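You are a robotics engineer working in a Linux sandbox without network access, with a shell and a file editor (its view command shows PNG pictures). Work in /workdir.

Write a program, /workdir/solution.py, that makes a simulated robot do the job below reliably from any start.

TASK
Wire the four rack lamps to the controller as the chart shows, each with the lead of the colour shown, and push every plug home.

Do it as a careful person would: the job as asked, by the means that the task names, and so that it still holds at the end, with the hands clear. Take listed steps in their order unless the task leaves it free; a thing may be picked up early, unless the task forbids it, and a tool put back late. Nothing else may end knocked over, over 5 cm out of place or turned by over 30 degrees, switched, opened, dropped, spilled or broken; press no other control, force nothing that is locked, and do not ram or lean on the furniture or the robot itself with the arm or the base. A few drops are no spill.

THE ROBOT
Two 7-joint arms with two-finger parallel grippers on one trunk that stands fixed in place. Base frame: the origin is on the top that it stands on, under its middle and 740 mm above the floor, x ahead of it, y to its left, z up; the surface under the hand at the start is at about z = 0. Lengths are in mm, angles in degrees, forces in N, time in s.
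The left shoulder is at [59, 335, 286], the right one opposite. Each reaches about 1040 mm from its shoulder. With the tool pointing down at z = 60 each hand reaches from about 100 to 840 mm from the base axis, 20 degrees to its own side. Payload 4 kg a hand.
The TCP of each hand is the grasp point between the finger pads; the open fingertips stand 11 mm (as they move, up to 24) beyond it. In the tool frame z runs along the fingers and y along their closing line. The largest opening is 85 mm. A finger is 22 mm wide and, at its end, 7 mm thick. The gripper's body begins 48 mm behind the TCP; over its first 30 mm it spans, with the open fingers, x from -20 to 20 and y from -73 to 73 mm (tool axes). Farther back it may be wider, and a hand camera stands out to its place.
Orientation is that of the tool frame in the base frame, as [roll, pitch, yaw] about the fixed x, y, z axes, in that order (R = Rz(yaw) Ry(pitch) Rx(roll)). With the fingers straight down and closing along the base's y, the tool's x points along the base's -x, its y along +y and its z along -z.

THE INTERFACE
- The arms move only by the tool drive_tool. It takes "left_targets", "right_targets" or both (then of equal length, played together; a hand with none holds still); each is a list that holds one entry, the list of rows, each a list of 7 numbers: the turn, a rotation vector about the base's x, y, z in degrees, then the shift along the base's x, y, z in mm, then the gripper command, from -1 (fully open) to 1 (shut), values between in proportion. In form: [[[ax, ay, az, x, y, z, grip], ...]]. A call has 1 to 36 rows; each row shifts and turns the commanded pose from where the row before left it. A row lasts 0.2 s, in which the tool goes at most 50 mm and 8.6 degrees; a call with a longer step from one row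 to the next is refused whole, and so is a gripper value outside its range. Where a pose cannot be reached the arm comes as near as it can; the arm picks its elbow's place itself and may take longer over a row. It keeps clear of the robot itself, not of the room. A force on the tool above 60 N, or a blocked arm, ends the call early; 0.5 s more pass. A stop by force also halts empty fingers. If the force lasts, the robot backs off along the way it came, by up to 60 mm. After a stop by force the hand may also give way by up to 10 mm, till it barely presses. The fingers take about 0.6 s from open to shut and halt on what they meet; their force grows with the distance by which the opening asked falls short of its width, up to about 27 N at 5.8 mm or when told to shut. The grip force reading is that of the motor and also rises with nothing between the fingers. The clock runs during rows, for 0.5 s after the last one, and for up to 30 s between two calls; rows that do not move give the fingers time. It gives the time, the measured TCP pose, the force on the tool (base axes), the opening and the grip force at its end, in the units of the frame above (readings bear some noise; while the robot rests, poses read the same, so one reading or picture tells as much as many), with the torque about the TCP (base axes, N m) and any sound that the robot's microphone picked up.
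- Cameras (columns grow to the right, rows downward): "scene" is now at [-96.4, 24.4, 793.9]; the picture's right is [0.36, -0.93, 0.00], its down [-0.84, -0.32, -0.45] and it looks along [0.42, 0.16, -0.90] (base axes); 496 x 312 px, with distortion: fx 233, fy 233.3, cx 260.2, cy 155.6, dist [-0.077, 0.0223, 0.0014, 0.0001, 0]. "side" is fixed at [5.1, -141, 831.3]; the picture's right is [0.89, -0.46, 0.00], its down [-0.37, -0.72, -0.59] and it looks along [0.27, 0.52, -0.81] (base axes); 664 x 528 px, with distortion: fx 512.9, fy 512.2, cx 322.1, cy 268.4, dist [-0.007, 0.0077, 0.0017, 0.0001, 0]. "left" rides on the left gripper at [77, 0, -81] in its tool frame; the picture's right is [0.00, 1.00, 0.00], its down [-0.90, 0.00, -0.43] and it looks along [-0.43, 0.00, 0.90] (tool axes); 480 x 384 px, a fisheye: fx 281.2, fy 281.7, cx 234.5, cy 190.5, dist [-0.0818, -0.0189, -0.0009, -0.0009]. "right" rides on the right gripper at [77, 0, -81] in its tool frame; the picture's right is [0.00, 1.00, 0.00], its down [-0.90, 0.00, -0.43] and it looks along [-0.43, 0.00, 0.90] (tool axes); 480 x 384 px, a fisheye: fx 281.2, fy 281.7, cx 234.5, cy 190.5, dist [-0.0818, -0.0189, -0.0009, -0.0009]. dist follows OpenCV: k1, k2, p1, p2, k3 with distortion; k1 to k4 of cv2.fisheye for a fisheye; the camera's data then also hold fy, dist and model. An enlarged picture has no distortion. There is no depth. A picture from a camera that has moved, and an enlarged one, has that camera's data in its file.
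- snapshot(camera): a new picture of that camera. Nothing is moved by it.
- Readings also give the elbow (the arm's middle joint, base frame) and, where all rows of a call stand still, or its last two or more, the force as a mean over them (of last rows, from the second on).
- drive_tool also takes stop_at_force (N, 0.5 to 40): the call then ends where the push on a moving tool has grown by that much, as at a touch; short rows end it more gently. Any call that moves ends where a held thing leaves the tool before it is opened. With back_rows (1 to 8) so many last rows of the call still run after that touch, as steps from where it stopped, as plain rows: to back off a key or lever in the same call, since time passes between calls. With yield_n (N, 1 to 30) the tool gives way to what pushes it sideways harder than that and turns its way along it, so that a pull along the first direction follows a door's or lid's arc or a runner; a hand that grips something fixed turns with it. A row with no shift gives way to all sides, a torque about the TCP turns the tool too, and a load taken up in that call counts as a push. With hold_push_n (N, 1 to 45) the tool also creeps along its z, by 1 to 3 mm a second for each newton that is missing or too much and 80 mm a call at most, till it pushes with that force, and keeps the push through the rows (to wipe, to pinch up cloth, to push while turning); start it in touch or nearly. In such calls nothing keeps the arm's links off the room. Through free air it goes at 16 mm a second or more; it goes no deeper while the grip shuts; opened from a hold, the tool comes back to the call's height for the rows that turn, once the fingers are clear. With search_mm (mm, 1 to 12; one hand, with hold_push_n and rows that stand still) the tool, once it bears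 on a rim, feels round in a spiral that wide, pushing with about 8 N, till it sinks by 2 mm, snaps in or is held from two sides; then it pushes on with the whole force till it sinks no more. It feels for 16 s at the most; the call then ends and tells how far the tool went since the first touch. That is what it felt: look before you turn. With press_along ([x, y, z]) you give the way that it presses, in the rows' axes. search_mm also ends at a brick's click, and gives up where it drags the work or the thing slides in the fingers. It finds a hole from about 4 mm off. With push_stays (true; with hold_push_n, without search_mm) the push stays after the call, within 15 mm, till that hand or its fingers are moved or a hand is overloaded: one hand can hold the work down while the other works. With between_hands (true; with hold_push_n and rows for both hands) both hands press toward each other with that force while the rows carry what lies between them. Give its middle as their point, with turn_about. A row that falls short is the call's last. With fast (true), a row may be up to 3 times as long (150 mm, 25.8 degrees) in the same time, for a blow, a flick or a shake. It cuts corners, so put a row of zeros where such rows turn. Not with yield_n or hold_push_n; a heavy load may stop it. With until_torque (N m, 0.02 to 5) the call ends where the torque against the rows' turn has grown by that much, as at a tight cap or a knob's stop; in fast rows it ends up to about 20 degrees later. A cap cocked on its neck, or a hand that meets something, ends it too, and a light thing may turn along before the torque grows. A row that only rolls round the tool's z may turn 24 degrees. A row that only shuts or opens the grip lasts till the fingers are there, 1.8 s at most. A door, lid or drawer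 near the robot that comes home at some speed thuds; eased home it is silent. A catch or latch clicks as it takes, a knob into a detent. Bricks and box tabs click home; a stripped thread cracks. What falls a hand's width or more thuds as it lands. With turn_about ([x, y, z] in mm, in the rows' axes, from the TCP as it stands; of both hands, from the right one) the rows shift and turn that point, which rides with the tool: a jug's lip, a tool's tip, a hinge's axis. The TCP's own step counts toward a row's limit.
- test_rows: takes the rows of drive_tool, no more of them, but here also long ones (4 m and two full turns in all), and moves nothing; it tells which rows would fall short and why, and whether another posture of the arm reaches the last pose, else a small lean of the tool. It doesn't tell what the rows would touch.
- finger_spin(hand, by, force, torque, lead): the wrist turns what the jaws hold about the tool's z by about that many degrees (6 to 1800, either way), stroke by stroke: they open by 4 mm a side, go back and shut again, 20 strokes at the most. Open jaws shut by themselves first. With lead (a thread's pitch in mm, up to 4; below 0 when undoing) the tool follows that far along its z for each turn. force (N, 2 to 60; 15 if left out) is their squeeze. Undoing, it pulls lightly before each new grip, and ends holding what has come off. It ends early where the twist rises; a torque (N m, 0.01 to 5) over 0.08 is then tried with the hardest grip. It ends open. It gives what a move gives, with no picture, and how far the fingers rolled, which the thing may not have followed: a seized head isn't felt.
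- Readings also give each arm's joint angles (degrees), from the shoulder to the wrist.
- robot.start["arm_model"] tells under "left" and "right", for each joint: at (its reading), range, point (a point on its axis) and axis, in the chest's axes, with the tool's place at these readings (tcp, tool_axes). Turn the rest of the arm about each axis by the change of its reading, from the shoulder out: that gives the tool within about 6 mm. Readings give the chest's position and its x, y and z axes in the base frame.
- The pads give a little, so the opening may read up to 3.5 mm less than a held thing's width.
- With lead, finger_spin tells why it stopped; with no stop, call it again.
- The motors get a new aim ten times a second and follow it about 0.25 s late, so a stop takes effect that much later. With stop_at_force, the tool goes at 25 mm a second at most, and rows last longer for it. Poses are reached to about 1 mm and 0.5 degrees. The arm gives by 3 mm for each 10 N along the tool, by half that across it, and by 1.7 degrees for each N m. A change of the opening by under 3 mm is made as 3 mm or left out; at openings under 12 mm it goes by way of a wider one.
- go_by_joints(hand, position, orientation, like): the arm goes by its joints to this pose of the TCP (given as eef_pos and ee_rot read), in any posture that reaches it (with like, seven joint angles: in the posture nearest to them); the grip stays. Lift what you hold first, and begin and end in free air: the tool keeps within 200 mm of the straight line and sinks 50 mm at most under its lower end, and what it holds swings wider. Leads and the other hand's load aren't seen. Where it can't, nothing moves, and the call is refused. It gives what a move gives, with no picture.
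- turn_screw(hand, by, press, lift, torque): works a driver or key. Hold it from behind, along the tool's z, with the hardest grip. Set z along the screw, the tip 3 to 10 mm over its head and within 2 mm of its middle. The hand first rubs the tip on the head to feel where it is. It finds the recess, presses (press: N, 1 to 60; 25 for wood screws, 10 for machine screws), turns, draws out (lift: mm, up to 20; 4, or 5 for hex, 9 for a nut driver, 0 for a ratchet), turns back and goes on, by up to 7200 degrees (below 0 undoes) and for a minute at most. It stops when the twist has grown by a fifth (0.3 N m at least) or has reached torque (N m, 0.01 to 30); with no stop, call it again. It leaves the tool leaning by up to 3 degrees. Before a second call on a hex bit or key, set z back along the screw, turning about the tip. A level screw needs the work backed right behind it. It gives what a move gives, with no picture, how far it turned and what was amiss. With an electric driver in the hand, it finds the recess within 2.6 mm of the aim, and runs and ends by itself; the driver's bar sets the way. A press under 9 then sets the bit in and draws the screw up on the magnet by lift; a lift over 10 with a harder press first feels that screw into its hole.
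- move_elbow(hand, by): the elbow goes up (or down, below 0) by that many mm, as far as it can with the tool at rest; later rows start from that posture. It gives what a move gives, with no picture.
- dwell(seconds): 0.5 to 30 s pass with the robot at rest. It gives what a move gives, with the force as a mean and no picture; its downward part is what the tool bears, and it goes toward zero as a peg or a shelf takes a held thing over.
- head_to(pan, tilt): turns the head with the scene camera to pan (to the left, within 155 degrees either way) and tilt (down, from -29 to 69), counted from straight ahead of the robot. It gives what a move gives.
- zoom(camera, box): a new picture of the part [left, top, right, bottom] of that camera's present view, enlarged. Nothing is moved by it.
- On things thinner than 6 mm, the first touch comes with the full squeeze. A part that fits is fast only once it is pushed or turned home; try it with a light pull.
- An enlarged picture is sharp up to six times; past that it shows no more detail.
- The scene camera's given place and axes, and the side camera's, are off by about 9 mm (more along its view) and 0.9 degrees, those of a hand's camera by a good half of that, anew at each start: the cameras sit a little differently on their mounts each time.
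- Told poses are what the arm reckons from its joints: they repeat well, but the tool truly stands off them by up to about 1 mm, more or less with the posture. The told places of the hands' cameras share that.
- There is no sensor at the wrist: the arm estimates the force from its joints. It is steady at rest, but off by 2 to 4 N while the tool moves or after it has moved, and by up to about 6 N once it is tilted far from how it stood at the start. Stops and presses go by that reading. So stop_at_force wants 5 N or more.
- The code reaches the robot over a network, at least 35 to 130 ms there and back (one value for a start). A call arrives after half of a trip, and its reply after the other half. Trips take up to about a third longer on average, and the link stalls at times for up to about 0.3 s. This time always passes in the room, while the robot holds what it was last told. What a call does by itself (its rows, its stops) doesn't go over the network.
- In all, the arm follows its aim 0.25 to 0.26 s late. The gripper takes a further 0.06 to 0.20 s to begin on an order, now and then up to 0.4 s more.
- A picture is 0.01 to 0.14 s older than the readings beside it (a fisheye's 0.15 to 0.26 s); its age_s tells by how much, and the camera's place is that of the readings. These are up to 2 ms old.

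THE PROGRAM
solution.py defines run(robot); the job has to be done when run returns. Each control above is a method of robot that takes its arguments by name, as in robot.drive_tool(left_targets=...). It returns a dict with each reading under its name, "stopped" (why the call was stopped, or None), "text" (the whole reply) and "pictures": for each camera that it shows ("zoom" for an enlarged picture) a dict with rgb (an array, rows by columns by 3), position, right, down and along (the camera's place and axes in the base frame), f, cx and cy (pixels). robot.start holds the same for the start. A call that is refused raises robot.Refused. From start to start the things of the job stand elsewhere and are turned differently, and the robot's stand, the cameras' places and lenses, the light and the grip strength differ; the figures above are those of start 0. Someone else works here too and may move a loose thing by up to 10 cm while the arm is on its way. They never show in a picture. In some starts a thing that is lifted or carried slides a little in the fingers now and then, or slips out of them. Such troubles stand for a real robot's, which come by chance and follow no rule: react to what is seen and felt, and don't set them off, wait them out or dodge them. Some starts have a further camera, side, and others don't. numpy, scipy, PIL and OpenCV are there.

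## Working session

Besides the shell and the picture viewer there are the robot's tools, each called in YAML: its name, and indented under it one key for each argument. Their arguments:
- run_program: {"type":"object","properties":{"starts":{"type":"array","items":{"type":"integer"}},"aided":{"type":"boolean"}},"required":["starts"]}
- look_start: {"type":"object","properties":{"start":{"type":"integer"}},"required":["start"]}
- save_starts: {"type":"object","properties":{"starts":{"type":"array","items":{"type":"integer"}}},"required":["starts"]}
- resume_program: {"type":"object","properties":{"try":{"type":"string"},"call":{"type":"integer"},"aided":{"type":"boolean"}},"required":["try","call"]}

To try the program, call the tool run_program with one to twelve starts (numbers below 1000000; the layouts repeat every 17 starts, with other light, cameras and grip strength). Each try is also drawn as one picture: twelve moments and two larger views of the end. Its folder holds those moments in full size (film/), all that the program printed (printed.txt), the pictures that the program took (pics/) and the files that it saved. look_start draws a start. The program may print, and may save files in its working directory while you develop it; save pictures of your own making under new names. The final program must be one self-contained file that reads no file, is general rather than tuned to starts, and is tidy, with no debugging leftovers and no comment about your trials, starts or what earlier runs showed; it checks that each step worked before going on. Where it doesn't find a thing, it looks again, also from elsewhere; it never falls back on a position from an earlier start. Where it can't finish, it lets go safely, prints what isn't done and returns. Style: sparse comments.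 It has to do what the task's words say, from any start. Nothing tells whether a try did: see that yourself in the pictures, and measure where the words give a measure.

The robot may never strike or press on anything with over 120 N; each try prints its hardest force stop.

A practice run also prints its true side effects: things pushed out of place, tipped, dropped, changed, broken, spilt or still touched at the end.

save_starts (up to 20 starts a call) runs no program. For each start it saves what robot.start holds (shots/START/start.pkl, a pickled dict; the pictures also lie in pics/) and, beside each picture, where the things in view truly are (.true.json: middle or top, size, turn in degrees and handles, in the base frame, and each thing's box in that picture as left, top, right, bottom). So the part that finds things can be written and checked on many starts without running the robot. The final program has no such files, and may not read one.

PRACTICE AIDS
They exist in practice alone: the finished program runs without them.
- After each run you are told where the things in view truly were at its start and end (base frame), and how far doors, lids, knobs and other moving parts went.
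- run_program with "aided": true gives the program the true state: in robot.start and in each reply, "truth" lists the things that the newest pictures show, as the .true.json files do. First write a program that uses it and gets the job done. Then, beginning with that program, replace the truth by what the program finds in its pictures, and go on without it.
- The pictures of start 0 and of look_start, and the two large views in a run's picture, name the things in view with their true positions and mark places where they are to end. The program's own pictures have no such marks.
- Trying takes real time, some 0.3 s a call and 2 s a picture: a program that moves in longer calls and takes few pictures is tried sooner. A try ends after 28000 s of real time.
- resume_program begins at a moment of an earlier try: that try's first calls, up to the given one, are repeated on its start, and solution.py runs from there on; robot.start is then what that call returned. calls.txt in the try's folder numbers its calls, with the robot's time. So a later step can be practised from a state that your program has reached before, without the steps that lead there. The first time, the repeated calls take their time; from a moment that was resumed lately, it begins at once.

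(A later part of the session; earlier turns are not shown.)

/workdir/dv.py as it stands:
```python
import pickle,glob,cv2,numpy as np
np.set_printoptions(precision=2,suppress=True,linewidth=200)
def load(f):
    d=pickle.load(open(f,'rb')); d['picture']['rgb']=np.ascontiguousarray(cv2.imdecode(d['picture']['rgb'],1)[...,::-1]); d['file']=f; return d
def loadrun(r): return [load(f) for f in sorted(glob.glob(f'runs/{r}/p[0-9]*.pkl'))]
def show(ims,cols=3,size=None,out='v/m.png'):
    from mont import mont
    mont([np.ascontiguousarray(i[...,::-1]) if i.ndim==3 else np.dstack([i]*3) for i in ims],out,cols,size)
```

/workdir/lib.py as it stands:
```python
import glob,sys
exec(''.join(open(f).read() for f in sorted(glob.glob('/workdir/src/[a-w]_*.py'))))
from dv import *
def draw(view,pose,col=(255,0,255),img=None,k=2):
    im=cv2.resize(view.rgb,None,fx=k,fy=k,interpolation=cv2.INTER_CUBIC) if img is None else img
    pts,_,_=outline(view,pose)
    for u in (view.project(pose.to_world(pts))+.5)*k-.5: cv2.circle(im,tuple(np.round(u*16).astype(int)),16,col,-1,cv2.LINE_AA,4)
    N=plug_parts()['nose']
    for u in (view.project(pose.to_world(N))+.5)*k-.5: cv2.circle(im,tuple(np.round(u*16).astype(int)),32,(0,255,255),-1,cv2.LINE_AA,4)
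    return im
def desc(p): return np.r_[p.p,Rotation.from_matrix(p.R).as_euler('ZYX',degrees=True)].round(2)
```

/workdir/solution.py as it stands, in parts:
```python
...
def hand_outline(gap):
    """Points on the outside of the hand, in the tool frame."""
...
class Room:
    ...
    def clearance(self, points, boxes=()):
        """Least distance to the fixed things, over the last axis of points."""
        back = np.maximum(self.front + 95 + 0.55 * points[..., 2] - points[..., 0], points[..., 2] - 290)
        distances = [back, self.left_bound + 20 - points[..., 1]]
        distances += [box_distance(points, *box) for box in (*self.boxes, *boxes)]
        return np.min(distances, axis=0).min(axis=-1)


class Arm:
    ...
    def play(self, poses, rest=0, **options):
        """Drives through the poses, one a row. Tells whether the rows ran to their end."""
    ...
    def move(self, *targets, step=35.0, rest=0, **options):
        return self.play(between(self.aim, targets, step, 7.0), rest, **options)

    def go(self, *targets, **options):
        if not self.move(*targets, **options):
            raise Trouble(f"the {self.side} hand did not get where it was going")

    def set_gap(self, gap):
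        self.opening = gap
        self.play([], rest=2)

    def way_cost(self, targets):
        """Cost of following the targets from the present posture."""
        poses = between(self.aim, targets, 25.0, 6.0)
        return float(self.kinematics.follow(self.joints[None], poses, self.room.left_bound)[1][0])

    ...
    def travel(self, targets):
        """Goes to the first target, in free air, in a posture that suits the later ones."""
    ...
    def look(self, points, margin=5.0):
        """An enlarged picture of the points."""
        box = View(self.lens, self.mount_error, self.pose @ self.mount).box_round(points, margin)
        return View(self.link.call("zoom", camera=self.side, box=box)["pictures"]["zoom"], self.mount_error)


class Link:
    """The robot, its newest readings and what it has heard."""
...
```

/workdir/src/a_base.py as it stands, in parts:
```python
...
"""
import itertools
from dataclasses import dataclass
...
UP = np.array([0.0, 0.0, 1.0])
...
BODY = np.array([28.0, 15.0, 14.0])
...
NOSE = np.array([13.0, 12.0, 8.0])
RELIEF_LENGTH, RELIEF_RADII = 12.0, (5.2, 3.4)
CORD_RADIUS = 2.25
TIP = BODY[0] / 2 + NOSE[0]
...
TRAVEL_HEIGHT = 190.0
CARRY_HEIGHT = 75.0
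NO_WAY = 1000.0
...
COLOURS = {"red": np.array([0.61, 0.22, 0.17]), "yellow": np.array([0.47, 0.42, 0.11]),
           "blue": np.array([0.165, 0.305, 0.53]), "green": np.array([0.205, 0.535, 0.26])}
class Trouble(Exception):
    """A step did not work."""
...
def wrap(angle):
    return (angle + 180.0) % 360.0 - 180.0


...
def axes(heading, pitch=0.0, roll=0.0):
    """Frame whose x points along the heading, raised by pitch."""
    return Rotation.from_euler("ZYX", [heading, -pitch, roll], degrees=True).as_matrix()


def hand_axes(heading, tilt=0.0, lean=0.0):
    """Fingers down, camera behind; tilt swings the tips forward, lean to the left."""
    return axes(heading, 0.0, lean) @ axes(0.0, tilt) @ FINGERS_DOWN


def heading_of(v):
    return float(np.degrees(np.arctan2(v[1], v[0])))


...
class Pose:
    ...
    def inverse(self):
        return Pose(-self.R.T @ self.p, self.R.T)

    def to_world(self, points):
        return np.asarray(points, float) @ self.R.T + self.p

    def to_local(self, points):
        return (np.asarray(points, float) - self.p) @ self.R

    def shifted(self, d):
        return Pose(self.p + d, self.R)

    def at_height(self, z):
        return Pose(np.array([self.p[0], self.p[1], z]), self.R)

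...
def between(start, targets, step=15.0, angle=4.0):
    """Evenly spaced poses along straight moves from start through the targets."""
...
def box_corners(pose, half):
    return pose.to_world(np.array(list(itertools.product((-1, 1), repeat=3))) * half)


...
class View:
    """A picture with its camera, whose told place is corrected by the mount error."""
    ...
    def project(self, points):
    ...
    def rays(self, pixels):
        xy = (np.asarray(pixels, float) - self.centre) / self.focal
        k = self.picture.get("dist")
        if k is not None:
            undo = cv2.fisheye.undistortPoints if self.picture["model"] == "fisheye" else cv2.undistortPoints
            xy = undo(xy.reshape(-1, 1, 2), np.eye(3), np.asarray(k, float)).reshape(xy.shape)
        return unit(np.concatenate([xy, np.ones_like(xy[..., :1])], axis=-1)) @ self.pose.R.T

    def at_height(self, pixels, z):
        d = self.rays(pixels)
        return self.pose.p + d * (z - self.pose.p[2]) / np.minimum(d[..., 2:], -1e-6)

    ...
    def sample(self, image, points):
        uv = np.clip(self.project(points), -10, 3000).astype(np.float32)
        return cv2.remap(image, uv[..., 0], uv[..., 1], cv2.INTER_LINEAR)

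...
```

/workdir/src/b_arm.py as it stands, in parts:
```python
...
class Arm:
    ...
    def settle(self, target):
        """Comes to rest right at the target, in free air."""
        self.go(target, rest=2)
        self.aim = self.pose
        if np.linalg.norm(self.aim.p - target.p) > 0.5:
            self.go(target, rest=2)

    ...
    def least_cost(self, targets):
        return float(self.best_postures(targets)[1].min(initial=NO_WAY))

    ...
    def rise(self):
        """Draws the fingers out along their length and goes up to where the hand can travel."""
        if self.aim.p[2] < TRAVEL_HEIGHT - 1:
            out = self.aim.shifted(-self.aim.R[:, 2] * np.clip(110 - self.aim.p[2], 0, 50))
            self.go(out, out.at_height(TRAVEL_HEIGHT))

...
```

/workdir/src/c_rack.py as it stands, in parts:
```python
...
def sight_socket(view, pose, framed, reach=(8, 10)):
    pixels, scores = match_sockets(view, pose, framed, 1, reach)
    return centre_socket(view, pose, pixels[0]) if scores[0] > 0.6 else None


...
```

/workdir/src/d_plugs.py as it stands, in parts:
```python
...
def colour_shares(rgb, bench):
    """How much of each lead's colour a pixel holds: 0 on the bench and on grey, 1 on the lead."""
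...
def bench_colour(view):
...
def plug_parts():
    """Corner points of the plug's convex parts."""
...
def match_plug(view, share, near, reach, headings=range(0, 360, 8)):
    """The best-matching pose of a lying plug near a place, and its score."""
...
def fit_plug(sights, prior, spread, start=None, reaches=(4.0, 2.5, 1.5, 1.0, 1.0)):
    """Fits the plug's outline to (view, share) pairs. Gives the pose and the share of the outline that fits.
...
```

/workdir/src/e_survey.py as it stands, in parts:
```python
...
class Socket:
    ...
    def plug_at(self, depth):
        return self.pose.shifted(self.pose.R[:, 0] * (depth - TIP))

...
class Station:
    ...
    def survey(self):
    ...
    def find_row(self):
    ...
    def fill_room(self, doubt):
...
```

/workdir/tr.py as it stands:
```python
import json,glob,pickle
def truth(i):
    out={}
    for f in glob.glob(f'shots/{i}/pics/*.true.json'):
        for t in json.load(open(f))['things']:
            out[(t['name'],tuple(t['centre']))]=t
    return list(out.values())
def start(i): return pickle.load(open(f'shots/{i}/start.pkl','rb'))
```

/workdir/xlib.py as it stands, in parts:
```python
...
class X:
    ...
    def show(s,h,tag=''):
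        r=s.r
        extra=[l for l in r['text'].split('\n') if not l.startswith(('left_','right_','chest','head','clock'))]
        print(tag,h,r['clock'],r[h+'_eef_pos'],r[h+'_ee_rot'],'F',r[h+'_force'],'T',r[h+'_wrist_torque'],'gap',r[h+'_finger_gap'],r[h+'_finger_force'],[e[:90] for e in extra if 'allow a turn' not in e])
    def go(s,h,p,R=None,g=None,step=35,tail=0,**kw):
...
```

```bash
cd /workdir && cat >> src/d_plugs.py <<'EOF'


def silhouette(view, pose, margin):
    """Mask of the pixels that a plug covers."""
    mask = np.zeros(view.rgb.shape[:2], np.uint8)
    for points in plug_parts().values():
        uv = np.clip(view.project(pose.to_world(points)), -5000, 5000)
        cv2.fillConvexPoly(mask, cv2.convexHull(np.round(uv).astype(np.int32)), 1)
    size = 2 * round(min(margin * view.focal[0] / np.linalg.norm(pose.p - view.pose.p), 30)) + 1
    return cv2.dilate(mask, np.ones((size, size))) > 0


class Sight:
    """A view with the leads' colours picked out."""

    def __init__(self, view, bench):
        self.view, self.shares = view, colour_shares(view.rgb, bench)
        self.leads = np.max(list(self.shares.values()), axis=0)

    def read(self, image, points):
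        points = np.asarray(points)
        return self.view.sample(image, points.reshape(-1, points.shape[-2], 3)).reshape(points.shape[:-1])

    def plugs(self, colour, low, high):
        """Likely plugs on the bench between two corners, the best first."""
        x, y = np.meshgrid(np.arange(low[0], high[0], 2.0), np.arange(low[1], high[1], 2.0), indexing="ij")
        points = np.dstack([x, y, np.full(x.shape, BODY[2] / 2)])
        thick = cv2.blur(self.read(self.shares[colour], points), (6, 6))
        found = []
        for _ in range(8):
            i, j = np.unravel_index(thick.argmax(), thick.shape)
            if thick[i, j] < 0.35:
                break
            thick[max(i - 7, 0):i + 8, max(j - 7, 0):j + 8] = 0
            pose, score = match_plug(self.view, self.shares[colour], points[i, j], 12)
            if score > 0.45:
                found.append(Plug(colour, pose, self, score))
        return distinct(found)

    def follow_cord(self, colour, start, length=260.0):
        """Frames along a cord from the start on, each with its x pointing back along it."""
        frames, lost = [start], 0
        turns = np.arange(-40, 41, 8.0)
        while len(frames) * CORD_STEP < length and lost < 5:
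            here = frames[-1]
            ways = -np.array([axes(here.heading + t)[:, 0] for t in turns])
            scores = self.read(self.shares[colour], here.p + ways[:, None] * np.arange(3, 17.0)[:, None]).mean(axis=1)
            k = np.argmax(scores * (1 - (turns / 90) ** 2)) if scores.max() > 0.15 else len(turns) // 2
            lost = lost + 1 if scores.max() < 0.15 else 0
            height = max(CORD_RADIUS, here.p[2] - 0.6)
            frames.append(Pose(here.p + CORD_STEP * ways[k], axes(here.heading + turns[k])).at_height(height))
        return frames[:len(frames) - lost]

    def centre_on_cord(self, colour, frame, reach):
        """The frame moved aside and turned to lie on its cord, and how well the cord shows there."""
        options = [frame @ Pose(np.array([0, aside, 0.0]), axes(angle))
                   for aside in np.arange(-reach, reach + 0.1, 0.5) for angle in range(-24, 25, 6)]
        strip = [(x, y, 0) for x in range(-12, 13, 3) for y in (-1.5, 0, 1.5)]
        scores = self.read(self.shares[colour], [option.to_world(strip) for option in options]).mean(axis=1)
        best = np.argmax(scores - 0.01 * np.array([np.linalg.norm(option.p - frame.p) for option in options]))
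        return options[best], float(scores[best])


@dataclass(eq=False)
class Plug:
    colour: str
    pose: Pose
    sight: Sight
    score: float


def distinct(plugs):
    kept = []
    for plug in sorted(plugs, key=lambda p: -p.score):
        if all(np.linalg.norm(plug.pose.p - other.pose.p) > 13 for other in kept):
            kept.append(plug)
    return kept
EOF
sed -i 's/^CARRY_HEIGHT = 75.0/CARRY_HEIGHT = 75.0\nCORD_STEP = 6.0/' src/a_base.py
cat > src/f_grasp.py <<'EOF'
# ---------------------------------------------------------------- grasps

@dataclass
class Grasp:
    hand: Pose
    held: Pose
    opening: float
    cost: float
    behind: float = 0.0

    @property
    def approach(self):
        """Where the hand looks from, where it looks again, and where it grips."""
        return [self.hand.shifted(-self.hand.R[:, 2] * back) for back in (65, 32, 0)]


def patch(xs, ys, z):
    return np.array([(x, y, z) for x in xs for y in ys], float)


def tip_drop(R, opening):
    """How far the lowest corner of the fingertips lies under the TCP."""
    return 24.2 * -R[2, 2] + 11 * abs(R[2, 0]) + (opening / 2 + 7) * abs(R[2, 1])


def free_way(room, hand, opening, boxes):
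    poses = [hand.shifted(-hand.R[:, 2] * back) for back in (0, 15, 40)]
    return float(room.clearance(np.vstack([p.to_world(hand_outline(opening)) for p in poses]), boxes))


def plug_clutter(plug):
    return plug.sight.leads * ~(silhouette(plug.sight.view, plug.pose, 2.0) & (plug.sight.shares[plug.colour] > 0.1))


def is_covered(plug):
    """Whether another lead's cord runs over the plug."""
    others = np.max([share for colour, share in plug.sight.shares.items() if colour != plug.colour], axis=0)
    top = plug.pose.to_world(patch(np.arange(-20, 15, 1.0), np.arange(-4, 4.1, 1.0), 8))
    return float((plug.sight.read(others, top) > 0.3).mean()) > 0.05


def body_grasps(room, plug, boxes):
    """Ways to take a plug by the sides of its body, the best first."""
    pitch = np.degrees(np.arcsin(plug.pose.R[2, 0]))
    level, clutter = Pose(plug.pose.p, axes(plug.pose.heading, pitch)), plug_clutter(plug)
    grasps = []
    for along, opening in itertools.product((-5, -9, 0), (31, 24)):
        beside = np.arange(9.5, opening / 2 + 8.1, 1.0)
        swept = level.to_world(patch(along + np.arange(-11, 11.1, 1.0), np.r_[beside, -beside], 0)) * [1, 1, 0] + 4 * UP
        cords = min((plug.sight.read(clutter, swept) > 0.3).mean() / 0.04, 1.0)
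        for tilt, lean, floor in itertools.product((12, 22, 32), (0, -7, 7, -14, 14, -21, 21), (1.5, 5.2)):
            R = level.R @ hand_axes(0, tilt, lean)
            middle = level.to_world([along, 0, 0])
            depth = max(18.5, (floor - 0.08 * abs(lean) + tip_drop(R, opening) - middle[2]) / -R[2, 2])
            cost = ((along + 5) / 8) ** 2 + (31 - opening) / 10 + (tilt - 12) / 10 + (lean / 10) ** 2
            cost += max(depth - 21, 0) ** 2 / 8 + (cords * (2 if floor > 5 else 20))
            if depth < 27 and cost < 20:
                held = Pose(np.array([along, 0, 0]) - hand_axes(0, tilt)[:, 2] * depth, hand_axes(0, tilt)).inverse()
                grasps.append(Grasp(Pose(middle - R[:, 2] * depth, R), held, opening, cost))
    grasps.sort(key=lambda grasp: grasp.cost)
    kept, tried = [], set()
    for grasp in grasps:
        attitude = grasp.hand.R.tobytes()
        if len(kept) < 6 and attitude not in tried and free_way(room, grasp.hand, grasp.opening, boxes) > 2.5:
            tried.add(attitude)
            kept.append(grasp)
    return kept


def pinch(frame, backwards, tilt, lean, behind, cost):
    R = hand_axes(frame.heading + 180 * backwards, tilt, lean)
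    hand = Pose(frame.p - R[:, 2] * (0.2 + tip_drop(R, 6) - frame.p[2]) / -R[2, 2], R)
    return Grasp(hand, hand.inverse() @ frame, 20.0, cost, behind)


def cord_grasps(room, sight, colour, frames, boxes):
    """Ways to pinch a cord, given as frames from its plug on, the best first."""
    grasps = []
    beside = np.arange(6.5, 18.1, 1.0)
    for k, frame in list(enumerate(frames))[3::2]:
        frame, seen = sight.centre_on_cord(colour, frame, 3.0)
        swept = frame.to_world(patch(np.arange(-13, 13.1, 1.0), np.r_[beside, -beside], 0))
        cords = (sight.read(sight.leads, swept) > 0.3).mean()
        behind = BODY[0] / 2 + RELIEF_LENGTH + k * CORD_STEP
        if seen < 0.3 or cords > 0.15:
            continue
        for backwards in (False, True):
            options = [pinch(frame, backwards, tilt, lean, behind, behind / 30 + 60 * cords + tilt / 15 + abs(lean) / 4)
                       for lean in (0, -8, 8) for tilt in (0, 15)]
            grasps += itertools.islice((g for g in options if free_way(room, g.hand, g.opening, boxes) > 4), 1)
    return sorted(grasps, key=lambda grasp: grasp.cost)
EOF
cat > src/g_job.py <<'EOF'
# ---------------------------------------------------------------- the job

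class Job(Station):
    MISS_OFFSETS = [(0, 0), (0, 2.2), (0, -2.2), (2.0, 0), (-2.0, 0)]

    def __init__(self, robot):
        super().__init__(robot)
        self.plugs, self.sights = [], []
        self.failed = []

    def sight(self, camera, points):
        view = camera.look(points)
        key = getattr(camera, "side", "head")
        if key not in self.bench:
            self.bench[key] = bench_colour(next(View(picture) for arm, picture, _, _ in self.sightings if arm is camera))
        return Sight(view, self.bench[key])

    def open_sockets(self, colour):
        return [s for s in self.sockets if s.colour == colour and not s.plugged]

    def obstacles(self, but=None):
        poses = [s.home for s in self.sockets if s.plugged] + [p.pose for p in self.plugs if p is not but]
        return [(pose, np.array([TIP, BODY[1] / 2, BODY[2] / 2])) for pose in poses]

    def wire(self):
        for _ in range(45):
            try:
                if all(s.plugged for s in self.sockets):
                    self.check_all()
                    if all(s.plugged for s in self.sockets):
                        return
                self.find_plugs()
                self.work_on_next_lead()
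            except Trouble as trouble:
                print(f"Trying again: {trouble}.")
                self.let_go()

    def let_go(self):
        """Lays down whatever a hand holds and lifts the hand clear."""
        for arm in self.working:
            if arm.opening < 10 and arm.gap > 0.7:
                place = np.array([min(arm.aim.p[0], self.room.front - 90), arm.aim.p[1], arm.aim.p[2]])
                arm.move(Pose(place, arm.aim.R), stop_at_force=10)
                arm.move(arm.aim.at_height(tip_drop(arm.aim.R, 30) + 4), stop_at_force=6)
            if arm.opening < 10:
                arm.set_gap(30)
            with contextlib.suppress(Trouble):
                arm.rise()

    # ---- finding and choosing

    def find_plugs(self):
        front = self.room.front
        self.sights, found = [], []
        for y in self.middle + np.array([-340, 0, 340]):
            low, high = np.array([front - 350, y - 190, 0]), np.array([front + 50, y + 190, 0])
            sight = self.sight(self.head, box_corners(Pose((low + high) / 2, np.eye(3)), (high - low) / 2 + [0, 20, 0]))
            for socket in self.sockets:
                if socket.plugged:
                    sight.shares[socket.colour] = sight.shares[socket.colour] * ~silhouette(sight.view, socket.home, 2.0)
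            self.sights.append(sight)
            found += [plug for colour in COLOURS if self.open_sockets(colour) for plug in sight.plugs(colour, low, high)
                      if self.room.clearance(plug.pose.p[None]) > 2]
        self.plugs = [plug for colour in COLOURS
                      for plug in distinct([p for p in found if p.colour == colour])[:len(self.open_sockets(colour))]]
        for plug in self.plugs:
            sights = [(plug.sight.view, plug.sight.shares[plug.colour])]
            plug.pose = fit_plug(sights, plug.pose, [2, 2, 0.1, 0.1, 0.1, 6], reaches=(3.0, 2.5))[0]
        log("PLUGS", [(p.colour, desc(p.pose)[[0, 1, 3]], round(p.score, 2)) for p in self.plugs])  #D

    def failures(self, plug):
        return sum(colour == plug.colour and np.linalg.norm(place - plug.pose.p) < 20 for colour, place in self.failed)

    def work_on_next_lead(self):
        def urgency(colour):
            plugs = [p for p in self.plugs if p.colour == colour]
            failures = sum(c == colour for c, _ in self.failed)
            return (failures // 4, len(self.open_sockets(colour)), any(map(is_covered, plugs)),
                    -max(p.pose.p[0] for p in plugs))

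        if not self.plugs:
            raise Trouble("no loose plug was found")
        colour = min({p.colour for p in self.plugs}, key=urgency)
        plugs = sorted((p for p in self.plugs if p.colour == colour), key=lambda p: -p.pose.p[0])
        grasps = {p: [] if is_covered(p) or self.failures(p) > 1 else body_grasps(self.room, p, self.obstacles(p))
                  for p in plugs}
        sockets = sorted(self.open_sockets(colour), key=lambda s: not s.framed)
        log("LEAD", colour, [(desc(p.pose)[[0, 1, 3]], is_covered(p), [round(g.cost, 1) for g in grasps[p]]) for p in plugs])  #D
        plug = next((p for p in plugs if not grasps[p]), None)
        try:
            if plug:
                return self.tow(plug, sockets)
            for socket, plug in itertools.product(sockets, plugs):
                arm, grasp = self.choose(grasps[plug], self.way_in(socket))
                if arm:
                    return self.plug_in(arm, plug, grasp, socket)
            plug = plugs[0]
            self.relay(plug, grasps[plug], sockets)
        except Trouble:
            self.failed.append((colour, plug.pose.p))
            raise

    def way_in(self, socket):
        return [socket.plug_at(-35).at_height(CARRY_HEIGHT), socket.plug_at(-22), socket.home]

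    def carry_way(self, grasp, goals):
        """The hand's way from a grasp through the held thing's goals."""
        out = grasp.hand.shifted(-grasp.hand.R[:, 2] * 18)
        thing = out @ grasp.held
        lifted = Pose(np.array([min(thing.p[0], self.room.front - 62), thing.p[1], goals[0].p[2]]), axes(thing.heading))
        return [out] + [goal @ grasp.held.inverse() for goal in (lifted, *goals)]

    def choose(self, grasps, goals, arms=None):
        """The arm and the grasp that serve best to bring a thing through the goals."""
        best = (40.0, None, None)
        for grasp, arm in itertools.product(grasps, arms or self.arms):
            cost = grasp.cost + (0 if arm in self.working else 1.5)
            if cost < best[0] - 1:
                cost += arm.least_cost(grasp.approach + self.carry_way(grasp, goals))
                best = min(best, (cost, arm, grasp), key=lambda option: option[0])
        log("  choose", round(best[0], 1), best[1] and best[1].side)  #D
        return best[1:]

    def free_spots(self, plug, sockets, least_move=45.0):
        """Poses in the open to which a plug can be drawn backwards, and from where a hand can plug it in."""
        footprint = patch(np.arange(-40, 31, 2.0), np.arange(-24, 25, 2.0), 0)
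        spots = []
        for x, y in itertools.product(self.room.front - np.arange(95, 230, 22), self.middle + np.arange(-300, 301, 25)):
            back = plug.pose.p - [x, y, plug.pose.p[2]]
            sight = self.sights[int(np.clip(round((y - self.middle) / 340), -1, 1)) + 1]
            for heading in {heading_of(back), 0.0} if least_move == 0 else [heading_of(back)]:
                spot = Pose(np.array([x, y, BODY[2] / 2]), axes(heading))
                if np.linalg.norm(back) > least_move:
                    clutter = (sight.read(sight.leads, spot.to_world(footprint)) > 0.3).mean()
                    turning = abs(wrap(heading - plug.pose.heading)) + abs(heading)
                    spots.append((np.linalg.norm(back) / 60 + 40 * clutter + turning / 90, spot))
        held = Pose(np.array([-5, 0, 0]) - hand_axes(0, 12)[:, 2] * 21, hand_axes(0, 12)).inverse()
        for _, spot in sorted(spots, key=lambda option: option[0]):
            grasp = Grasp(spot @ held.inverse(), held, 30, 0)
            if any(arm.least_cost(grasp.approach + self.carry_way(grasp, self.way_in(socket))) < 15
                   for socket in sockets for arm in self.arms):
                yield spot

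    # ---- taking and moving

    def locate(self, arm, plug):
        """Looks at a lying plug with the hand's camera."""
        sight = self.sight(arm, box_corners(Pose(plug.pose.p, arm.aim.R), [48, 42, 0]))
        share = sight.shares[plug.colour]
        for socket in self.sockets:
            if socket.plugged and socket.colour == plug.colour:
                share *= ~silhouette(sight.view, socket.home, 1.0)
        headings = plug.pose.heading + np.arange(-32, 33, 8)
        guess, score = match_plug(sight.view, share, plug.pose.p, 12, headings)
        pose, support = fit_plug([(sight.view, share)], guess.at_height(8.0), [6, 6, 3, 7, 8, 10], guess)
        log("  locate", desc(pose), round(score, 2), round(support, 2))  #D
        if support < 0.5 or pose.p[2] < 3:
            raise Trouble(f"the {plug.colour} plug is not where it was")
        plug.pose, plug.sight = pose.at_height(max(pose.p[2], BODY[2] / 2)), sight

    def grip(self, arm, grasp, low, high):
        arm.settle(grasp.approach[1])
        arm.move(grasp.hand.shifted(-grasp.hand.R[:, 2] * 16))
        arm.move(grasp.hand, step=3, stop_at_force=9)
        if (grasp.hand.p - arm.pose.p) @ grasp.hand.R[:, 2] > 3.5:
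            raise Trouble("the fingers met something on their way down")
        arm.set_gap(0)
        log("  grip gap", arm.gap, self.link.state[arm.side + "_finger_force"])  #D
        if not low < arm.gap < high:
            arm.set_gap(grasp.opening)
            raise Trouble("the fingers did not close on what they should")

    def take(self, arm, plug, grasp, goals):
        """Looks closely, grips the plug's body and lifts it. Gives the plug's pose in the hand."""
        self.use(arm)
        if abs(arm.opening - grasp.opening) > 1:
            arm.opening = grasp.opening
        arm.travel(grasp.approach + self.carry_way(grasp, goals))
        for stage in (0, 1):
            arm.go(grasp.approach[stage], rest=2)
            self.locate(arm, plug)
            options = [] if is_covered(plug) else body_grasps(self.room, plug, self.obstacles(plug))
            costs = [g.cost + arm.way_cost(g.approach[1:] + self.carry_way(g, goals)) for g in options]
            log("  options", np.round(costs, 1))  #D
            if min(costs, default=NO_WAY) > 60:
                self.failed.append((plug.colour, plug.pose.p))
                raise Trouble(f"the {plug.colour} plug cannot be gripped as it lies")
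            grasp = options[np.argmin(costs)]
            arm.opening = grasp.opening
        self.grip(arm, grasp, 11.0, 16.3)
        self.carry(arm, self.carry_way(grasp, goals)[:2])
        return self.measure_held(arm, plug.colour, grasp.held)[0]

    def carry(self, arm, targets):
        if not arm.move(*targets, step=8.0, stop_at_force=10) or arm.gap < 0.7:
            raise Trouble("the lead slipped out of the fingers" if arm.gap < 0.7 else "the lead caught on something")

    def measure_held(self, arm, colour, held, also=()):
        """The pose in the hand of the plug that it holds, and the view that shows it."""
        arm.play([], rest=1)
        expected = arm.pose @ held
        sight = self.sight(arm, np.vstack([box_corners(expected, [36, 14, 10]), *also]))
        best = (None, 0.0)
        for shift, pitch in [(0, 0), *itertools.product((0, -6, 6), (-15, 15)), (-6, 0), (6, 0), (-12, 0), (12, 0)]:
            start = expected @ Pose(np.array([shift, 0.0, 0.0]), axes(0, pitch))
            fit = fit_plug([(sight.view, sight.shares[colour])], expected, [4, 0.8, 2.5, 1, 8, 1.5], start)
            best = max(best, fit, key=lambda option: option[1])
            if best[1] > 0.8:
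                break
        log("  held", best[0] and desc(expected.inverse() @ best[0]), round(best[1], 2), "gap", arm.gap)  #D
        if best[1] < 0.45:
            raise Trouble(f"the {colour} plug does not sit well in the fingers")
        return arm.pose.inverse() @ best[0], sight.view

    def lay_down(self, arm, target, opening):
        arm.move(target, step=5.0, stop_at_force=7)
        arm.set_gap(opening)
        arm.rise()

    def relay(self, plug, grasps, sockets):
        """Moves a plug by its body to a spot from where it can be plugged in."""
        for spot in itertools.islice(self.free_spots(plug, sockets, 0), 40):
            goals = [spot.at_height(45), spot.shifted(1.5 * UP)]
            arm, grasp = self.choose(grasps, goals)
            if arm:
                log("RELAY", arm.side, desc(spot))  #D
                held = self.take(arm, plug, grasp, goals)
                self.carry(arm, [goals[0] @ held.inverse()])
                return self.lay_down(arm, goals[1] @ held.inverse(), 30)
        self.tow(plug, sockets)

    def tow(self, plug, sockets):
        """Pinches a plug's cord and draws the plug into the open."""
        sight = self.sight(self.head, box_corners(plug.pose @ Pose(np.array([-90.0, 0, 0]), np.eye(3)), [140, 120, 0]))
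        start = plug.pose @ Pose(np.array([-BODY[0] / 2 - RELIEF_LENGTH, 0, 0]), np.eye(3))
        frames = sight.follow_cord(plug.colour, Pose(start.p, axes(start.heading)))
        grasps = cord_grasps(self.room, sight, plug.colour, frames, self.obstacles())
        grasps = grasps[2 * (self.failures(plug) // 3):][:8]
        spots = list(itertools.islice(self.free_spots(plug, sockets), 12))
        log("TOW", len(frames), [(g.behind, round(g.cost, 1)) for g in grasps], len(spots))  #D
        for spot, grasp in itertools.product(spots, grasps):
            end = (spot @ Pose(np.array([-grasp.behind, 0, 0]), np.eye(3))).at_height(CORD_RADIUS + 3)
            goals = [end.at_height(25), end]
            way = between(grasp.hand, self.carry_way(grasp, goals))
            outline = np.vstack([pose.to_world(hand_outline(grasp.opening)) for pose in way[1:]])
            if end.p[0] < 120 or self.room.clearance(outline) < 3:
                continue
            arm, _ = self.choose([grasp], goals)
            if arm:
                break
        else:
            raise Trouble(f"the {plug.colour} lead cannot be taken anywhere")
        log("  tow", arm.side, grasp.behind, desc(grasp.hand), "to", desc(spot))  #D
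        self.use(arm)
        arm.opening = grasp.opening
        arm.travel(grasp.approach + self.carry_way(grasp, goals))
        arm.go(grasp.approach[1], rest=2)
        frame = grasp.hand @ grasp.held
        frame, seen = self.sight(arm, box_corners(frame, [35, 35, 0])).centre_on_cord(plug.colour, frame, 8.0)
        grasp.hand = frame @ grasp.held.inverse()
        log("  cord", desc(frame), round(seen, 2))  #D
        if seen < 0.5 or free_way(self.room, grasp.hand, grasp.opening, self.obstacles()) < 1:
            raise Trouble(f"the {plug.colour} cord is not where it was")
        self.grip(arm, grasp, 0.7, 7.0)
        way = self.carry_way(grasp, goals)
        self.carry(arm, way[:-1])
        self.lay_down(arm, way[-1], grasp.opening)

    # ---- plugging in

    def plug_in(self, arm, plug, grasp, socket):
        log("PLUG IN", plug.colour, socket, arm.side, desc(grasp.hand))  #D
        goals = self.way_in(socket)
        held = self.take(arm, plug, grasp, goals)
        self.carry(arm, [goal @ held.inverse() for goal in goals[:2]])
        for aside, up in self.MISS_OFFSETS:
            held, mouth = self.line_up(arm, socket, held)
            if self.push_home(arm, mouth @ Pose(np.array([0, aside, up]), np.eye(3)), held):
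                break
        else:
            raise Trouble(f"the {plug.colour} plug does not go into {socket}")
        arm.set_gap(30)
        arm.go(arm.aim.shifted(-arm.aim.R[:, 2] * 40), rest=2)
        socket.plugged = True
        self.check(arm, socket)
        arm.rise()

    def line_up(self, arm, socket, held):
        """Brings the held plug right before the socket. Gives its pose in the hand and the mouth's pose."""
        for _ in range(3):
            arm.settle(socket.plug_at(-10) @ held.inverse())
            before = held
            held, view = self.measure_held(arm, socket.colour, held, [box_corners(socket.pose, [0, 16, 14])])
            change = before.inverse() @ held
            if np.linalg.norm(change.to_world([TIP, 0, 0]) - [TIP, 0, 0]) < 2.5:
                break
        mouth, pixel = socket.pose, sight_socket(view, socket.pose, socket.framed, (3, 3))
        if pixel is not None:
            ray = view.rays(pixel)
            mouth = Pose(view.pose.p + ray * ((mouth.p - view.pose.p) @ ray), mouth.R)
        log("  mouth", pixel is not None, (mouth.p - socket.pose.p).round(2))  #D
        home = mouth @ Pose(np.array([NOSE[0] - TIP, 0, 0]), np.eye(3)) @ held.inverse()
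        if self.room.clearance(home.to_world(hand_outline(arm.gap))) < 0.5:
            raise Trouble(f"the {socket.colour} plug has slid too far in the fingers")
        return held, mouth

    def push_home(self, arm, mouth, held):
        """Pushes the plug in, a little at a time. Tells whether it went in."""
        def hand_at(depth):
            return mouth @ Pose(np.array([depth - TIP, 0, 0]), np.eye(3)) @ held.inverse()

        arm.settle(hand_at(-3))
        rest, heard = arm.force, len(self.link.heard)
        for asked in range(3, 37, 3):
            arm.move(hand_at(asked), step=2.0)
            depth = mouth.to_local((arm.pose @ held).to_world([TIP, 0, 0]))[0]
            push = (rest - arm.force) @ mouth.R[:, 0]
            log("    push", asked, round(depth, 1), round(push, 1), self.link.heard[heard:])  #D
            if push > 10 and depth < 2.5:
                arm.move(hand_at(-8), step=4.0)
                return False
            if any("snap" in sound for sound in self.link.heard[heard:]) or push > 33:
                break
        arm.move(hand_at(depth), step=4.0)
        return True

    def check(self, arm, socket):
        """Looks whether a socket's plug sits right against the face."""
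        sight = self.sight(arm, box_corners(socket.home, [36, 20, 15]))
        fits = [fit_plug([(sight.view, sight.shares[socket.colour])], socket.home, [8, 0.7, 0.6, 1, 1.5, 1.5],
                         socket.plug_at(depth)) for depth in (NOSE[0], 8.0, 3.0)]
        pose, support = max(fits, key=lambda fit: fit[1])
        log("  check", socket, desc(socket.home.inverse() @ pose), round(support, 2))  #D
        socket.plugged = support > 0.4 and socket.home.to_local(pose.p)[0] > -2.2

    def check_all(self):
        pass

    def report(self):
        for socket in self.sockets:
            if not socket.plugged:
                print(f"Not done: no {socket.colour or 'matching'} plug is home in {socket}.")


def run(robot):
    job = Job(robot)
    try:
        job.survey()
        log("SURVEY", [(s.colour, s.pose.p.round(1)) for s in job.sockets], job.boxes[2].pose.heading, [a.mount_error.round(1) for a in job.arms])  #D
        job.wire()
    except Trouble as trouble:
        print(f"The job is not done: {trouble}.")
    job.let_go()
    job.report()
EOF
sed -i 's/^import itertools/import contextlib\nimport itertools/' src/a_base.py
cat > src/z_dev.py <<'EOF'

# ---- DEV
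import pickle as _pk, time as _tm, os as _os
np.set_printoptions(precision=2, suppress=True, linewidth=250)
def desc(p): return np.r_[p.p, Rotation.from_matrix(p.R).as_euler('ZYX', degrees=True)].round(1)
def log(*a):
    with open('log.txt', 'a') as f: print(*a, file=f)
_print = print
def print(*a, **k):
    if 'file' not in k: log('>>>', *a)
    _print(*a, **k)
_call = Link.call
_LOG = []
def _dev_call(self, name, **a):
    t = _tm.time()
    try:
        r = _call(self, name, **a)
    except Exception as e:
        log('      REFUSED', name, str(e)[:200]); raise
    n = len(_LOG) + 1
    _LOG.append(name)
    if name in ('drive_tool', 'go_by_joints'):
        h = a.get('hand') or ('left' if 'left_targets' in a else 'right')
        extra = [l[:130] for l in r['text'].split('\n') if not l.startswith(('left_', 'right_', 'chest', 'head', 'clock')) and 'allow a turn' not in l]
        log('      #%d %s %s t=%.0f' % (n, name[:2], h[0], r['clock']), r[h + '_eef_pos'], [round(v) for v in r[h + '_ee_rot']], 'F', r[h + '_force'], 'g', r[h + '_finger_gap'], 'q', [round(v) for v in r[h + '_joint angles']], ('!! ' + str(extra)) if extra else '')
    elif r.get('pictures'):
        for c, p in r['pictures'].items():
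            with open('p%03d.pkl' % n, 'wb') as f:
                q = dict(p); q['rgb'] = cv2.imencode('.png', p['rgb'][..., ::-1])[1]
                J = _JOB[0]
                err = {'scene': J.head.mount_error, **{x.side: x.mount_error for x in J.arms}}[a.get('camera', 'scene')]
                _pk.dump(dict(picture=q, camera=a.get('camera'), truth=r.get('truth'), err=err, bench=J.bench, state={k: v for k, v in self.state.items() if k not in ('pictures', 'text', 'truth')}), f)
        log('      #%d %s %s' % (n, name, a.get('camera')), p['rgb'].shape[:2], round(p['f']))
    return r
Link.call = _dev_call
_JOB = []
_init = Job.__init__
def _dev_init(self, robot):
    _JOB.append(self); _init(self, robot)
Job.__init__ = _dev_init
EOF
cat > build.sh <<'EOF'
#!/bin/bash
cd /workdir
python3 - "$1" <<'PY'
import glob,sys
parts=[open(f).read().rstrip('\n') for f in sorted(glob.glob('src/[a-w]_*.py'))]
s='\n\n\n'.join(parts)+'\n'
if sys.argv[1]=='final':
    s=''.join(l for l in s.splitlines(True) if not l.rstrip().endswith('#D'))
else:
    s+=open('src/z_dev.py').read()
    if sys.argv[1]: s+=open(sys.argv[1]).read()
open('solution.py','w').write(s); compile(s,'solution.py','exec'); print(len(s.splitlines()),'lines')
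PY
EOF
chmod +x build.sh; ./build.sh; python3 -m pyflakes solution.py 2>&1 | head; cat > t8.py <<'EOF'
import lib
from lib import *
import time
lib.log=print; lib.desc=desc
from tr import start
YC={0:305,3:55,4:105,8:5,12:5,13:5}
ERR={0:[ 4.13,1,-3.14,-0.36,0.63,-0.8],3:[1.86,0.04,5.01,0,.12,-.05],4:[2.47,-3.35,4.93,.98,.05,.24],8:[1.28,-5.12,-6.66,1.32,-.38,.75],12:[2.22,-1.36,3.67,.32,.56,.23],13:[3.08,-2.34,-18.17,.64,.38,-1.52]}
class Stop(Exception): pass
for s in YC:
    D=loadrun(f'007_start{s}'); yc=YC[s]
    class R: Refused=Exception
    R.start=start(s); J=Job(R); J.find_row()
    for b,y in zip(J.boxes,(325,200,0,-205,-330)): b.pose=Pose(np.array([420.5,yc+y,45]),np.eye(3))
    J.fill_room(0.); J.bench['head']=bench_colour(View(D[2]['picture']))
    for k,c in zip(J.sockets,'blue red red yellow blue green yellow green'.split()): k.colour=c
    J.head.look=lambda pts,m=0: View(D[3 if np.mean(pts,0)[1]>yc+50 else 4 if np.mean(pts,0)[1]<yc-50 else 2]['picture'],np.array(ERR[s]))
    def use(a): raise Stop
    J.use=use
    print('=====',s); t=time.time(); J.find_plugs(); print(time.time()-t)
    for c in COLOURS:
        t=time.time(); K=J.plugs; J.plugs=[p for p in K if p.colour==c]
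        try: J.work_on_next_lead()
        except Stop: pass
        except Trouble as e: print('TROUBLE',e)
        J.plugs=K; print('   time',round(time.time()-t,1))
EOF
python3 t8.py 2>&1 | sed 's/array//g; s/np.float64//g' | cut -c1-420 | head -60
```

```text
1550 lines
python3.13: No module named pyflakes
===== 0
PLUGS [('red', ([272.48, 131.92,  55.91]), 0.83), ('red', ([238.5 , 156.99,  56.  ]), 0.73), ('yellow', ([267.5 , 306.  , -95.99]), 0.71), ('yellow', ([226.5 , 314.  , -95.99]), 0.69), ('blue', ([370.5 , 279.  , 103.99]), 0.76), ('blue', ([329.5, 271. ,  96. ]), 0.76), ('green', ([346.5, 421. , -96. ]), 0.69), ('green', ([309.5, 424. , -96. ]), 0.6)]
2.9600043296813965
LEAD red [(([272.48, 131.92,  55.91]), False, [(0.0), (1.1), (1.1), (1.4), (3.5), (3.5)]), (([238.5 , 156.99,  56.  ]), False, [(0.0), (1.1), (1.1), (1.4), (3.5), (3.5)])]
  choose 40.0 None
  choose 40.0 None
  choose 40.0 None
  choose 40.0 None
  choose 0.4 left
RELAY left [325.5  55.    7.    0.    0.    0. ]
   time 2.0
LEAD yellow [(([267.5 , 306.  , -95.99]), False, [(0.0), (1.1), (1.1), (1.4), (3.5), (3.5)]), (([226.5 , 314.  , -95.99]), False, [(0.0), (1.1), (1.1), (1.4), (3.5), (3.5)])]
  choose 40.0 None
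  choose 40.0 None
  choose 40.0 None
  choose 40.0 None
  choose 40.0 None
  choose 40.0 None
  choose 40.0 None
  choose 40.0 None
  choose 40.0 None
  choose 40.0 None
  choose 40.0 None
  choose 40.0 None
  choose 40.0 None
  choose 40.0 None
  choose 40.0 None
  choose 40.0 None
  choose 40.0 None
  choose 40.0 None
  choose 40.0 None
  choose 40.0 None
  choose 40.0 None
  choose 40.0 None
  choose 40.0 None
  choose 40.0 None
  choose 40.0 None
  choose 40.0 None
  choose 40.0 None
  choose 6.7 left
RELAY left [ 325.5   355.      7.   -139.81    0.      0.  ]
   time 3.6
LEAD blue [(([370.5 , 279.  , 103.99]), False, [(8.4)]), (([329.5, 271. ,  96. ]), False, [(0.0), (1.1), (1.1), (1.4), (3.5), (3.5)])]
  choose 10.2 right
PLUG IN blue port 3 from the left right [ 364.14  266.66   30.86  -71.65   11.19 -158.57]
   time 0.3
LEAD green [(([346.5, 421. , -96. ]), False, [(0.7), (1.8), (1.8), (2.5), (4.3), (5.0)]), (([309.5, 424. , -96. ]), False, [(3.7), (6.9), (6.9), (7.1)])]
  choose 6.1 left
PLUG IN green port 4 from the left left [347.48 430.3   27.46  84.    12.   180.  ]
   time 0.4
===== 3
PLUGS [('red', ([214.77, -94.31, 119.95]), 0.86), ('red', ([250.54, -72.02, 119.99]), 0.79), ('yellow', ([223.52,  85.04, -95.77]), 0.8), ('yellow', ([183.5 ,  96.99, -95.97]), 0.8), ('blue', ([291.48,  43.98,  56.08]), 0.82), ('blue', ([326.51,  22.99,  63.93]), 0.81), ('green', ([336.52, 128.02, -79.97]), 0.81), ('green', ([376.51, 142.01, -71.95]), 0.81)]
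3.5060622692108154
LEAD red [(([250.54, -72.02, 119.99]), False, [(0.0), (1.1), (1.1), (1.4), (3.5), (3.5)]), (([214.77, -94.31, 119.95]), False, [(0.0), (1.1), (1.1), (1.4), (3.5), (3.5)])]
  choose 0.7 left
PLUG IN red port 1 from the left left [255.21 -80.12  27.46 -60.01  12.   180.  ]
   time 0.1
LEAD yellow [(([223.52,  85.04, -95.77]), False, [(0.0), (1.1), (1.1), (1.4), (3.5), (3.5)]), (([183.5 ,  96.99, -95.97]), False, [(0.0), (1.1), (1.1), (1.4), (3.5), (3.5)])]
  choose 0.8 right
PLUG IN yellow port 2 from the left right [224.46  94.34  27.46  84.23  12.   180.  ]
```

```bash
cd /workdir && wc -l src/*.py && cat > t9.py <<'EOF'
from lib import *
from tr import start
class R: Refused=Exception
def job(s,yc):
    R.start=start(s); J=Job(R); J.find_row()
    for b,y in zip(J.boxes,(325,200,0,-205,-330)): b.pose=Pose(np.array([420.5,yc+y,45]),np.eye(3))
    J.fill_room(0.); return J
def G(p,hd,tilt=12):
    held = Pose(np.array([-5, 0, 0]) - hand_axes(0, tilt)[:, 2] * 21, hand_axes(0, tilt)).inverse()
    return Grasp(Pose(np.array([*p,7.]),axes(hd))@held.inverse(),held,30,0)
if __name__=='__main__':
  for s,yc in ((0,305),(4,105),(3,55),(8,5)):
    J=job(s,yc); print('== yc',yc)
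    for arm in J.arms:
        print(arm.side,'socket only ',[[round(min(99,arm.least_cost([g@G((0,0),0,t).held.inverse() for g in J.way_in(k)]))) for t in (12,4)] for k in J.sockets])
        for p,hd in (((300,yc-80),90),((220,yc-150),60),((300,yc+100),-90),((220,yc+20),-100),((320,yc),0)):
            g=G(p,hd); print('    ',p,hd,round(min(99,arm.least_cost(g.approach))),[round(min(99,arm.least_cost(g.approach+J.carry_way(g,J.way_in(k))))) for k in J.sockets])
EOF
python3 t9.py
```

```text
  184 src/a_base.py
  282 src/b_arm.py
  149 src/c_rack.py
  219 src/d_plugs.py
  223 src/e_survey.py
   91 src/f_grasp.py
  354 src/g_job.py
   40 src/z_dev.py
 1542 total
== yc 305
left socket only  [[0, 0], [0, 0], [4, 0], [5, 0], [4, 0], [1, 0], [0, 0], [0, 0]]
     (300, 225) 90 0 [12, 8, 7, 6, 4, 2, 1, 0]
     (220, 155) 60 1 [99, 99, 99, 99, 7, 3, 2, 2]
     (300, 405) -90 0 [1, 1, 5, 99, 99, 99, 9, 8]
     (220, 325) -100 99 [99, 99, 99, 99, 99, 99, 99, 99]
     (320, 305) 0 99 [99, 99, 99, 99, 99, 99, 99, 99]
right socket only  [[99, 99], [99, 99], [99, 99], [99, 99], [0, 0], [0, 0], [0, 0], [0, 0]]
     (300, 225) 90 0 [99, 99, 99, 99, 1, 1, 1, 1]
     (220, 155) 60 0 [99, 99, 99, 99, 1, 0, 0, 0]
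     (300, 405) -90 99 [99, 99, 99, 99, 99, 99, 99, 99]
     (220, 325) -100 99 [99, 99, 99, 99, 99, 99, 99, 99]
     (320, 305) 0 0 [99, 99, 99, 99, 0, 0, 0, 1]
== yc 105
left socket only  [[1, 0], [4, 0], [0, 0], [0, 0], [0, 0], [0, 0], [0, 0], [0, 0]]
     (300, 25) 90 0 [9, 7, 1, 1, 1, 1, 1, 1]
     (220, -45) 60 0 [99, 6, 1, 1, 1, 1, 1, 1]
     (300, 205) -90 99 [99, 99, 99, 99, 99, 99, 99, 99]
     (220, 125) -100 99 [99, 99, 99, 99, 99, 99, 99, 99]
     (320, 105) 0 0 [99, 5, 0, 0, 0, 0, 0, 1]
right socket only  [[99, 99], [1, 5], [0, 0], [0, 0], [0, 0], [0, 0], [0, 0], [1, 0]]
     (300, 25) 90 0 [99, 2, 1, 1, 1, 1, 1, 2]
     (220, -45) 60 4 [99, 5, 4, 4, 4, 4, 4, 4]
     (300, 205) -90 0 [99, 1, 1, 1, 1, 1, 1, 2]
     (220, 125) -100 0 [99, 2, 1, 1, 1, 1, 1, 3]
     (320, 105) 0 0 [99, 1, 0, 0, 0, 0, 0, 1]
== yc 55
left socket only  [[4, 0], [2, 0], [0, 0], [0, 0], [0, 0], [0, 0], [0, 0], [0, 0]]
     (300, -25) 90 0 [10, 4, 1, 1, 1, 1, 1, 1]
     (220, -95) 60 0 [99, 3, 1, 1, 1, 1, 1, 1]
     (300, 155) -90 2 [8, 4, 3, 4, 4, 4, 4, 4]
     (220, 75) -100 4 [99, 99, 5, 5, 5, 5, 5, 5]
     (320, 55) 0 0 [99, 3, 0, 0, 0, 0, 0, 1]
right socket only  [[99, 99], [0, 0], [0, 0], [0, 0], [0, 0], [0, 0], [0, 0], [3, 0]]
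     (300, -25) 90 0 [99, 1, 1, 1, 1, 1, 1, 4]
     (220, -95) 60 99 [99, 99, 99, 99, 99, 99, 99, 99]
     (300, 155) -90 0 [99, 1, 1, 1, 1, 1, 1, 5]
     (220, 75) -100 0 [99, 1, 1, 1, 1, 1, 1, 6]
     (320, 55) 0 0 [99, 0, 0, 0, 0, 0, 0, 4]
== yc 5
left socket only  [[5, 0], [0, 0], [0, 0], [0, 0], [0, 0], [0, 0], [0, 0], [5, 99]]
     (300, -75) 90 0 [9, 1, 1, 1, 1, 1, 1, 5]
     (220, -145) 60 0 [7, 1, 1, 1, 1, 1, 1, 6]
     (300, 105) -90 0 [6, 2, 2, 2, 2, 2, 2, 7]
     (220, 25) -100 0 [99, 2, 1, 1, 1, 1, 1, 7]
     (320, 5) 0 0 [6, 1, 0, 0, 0, 0, 0, 5]
right socket only  [[99, 99], [0, 0], [0, 0], [0, 0], [0, 0], [0, 0], [0, 0], [5, 0]]
     (300, -75) 90 0 [99, 2, 2, 2, 2, 2, 2, 7]
     (220, -145) 60 99 [99, 99, 99, 99, 99, 99, 99, 99]
     (300, 105) -90 0 [99, 1, 1, 1, 1, 1, 1, 8]
     (220, 25) -100 0 [99, 1, 1, 1, 1, 1, 1, 9]
     (320, 5) 0 0 [99, 0, 0, 0, 0, 0, 1, 5]
```

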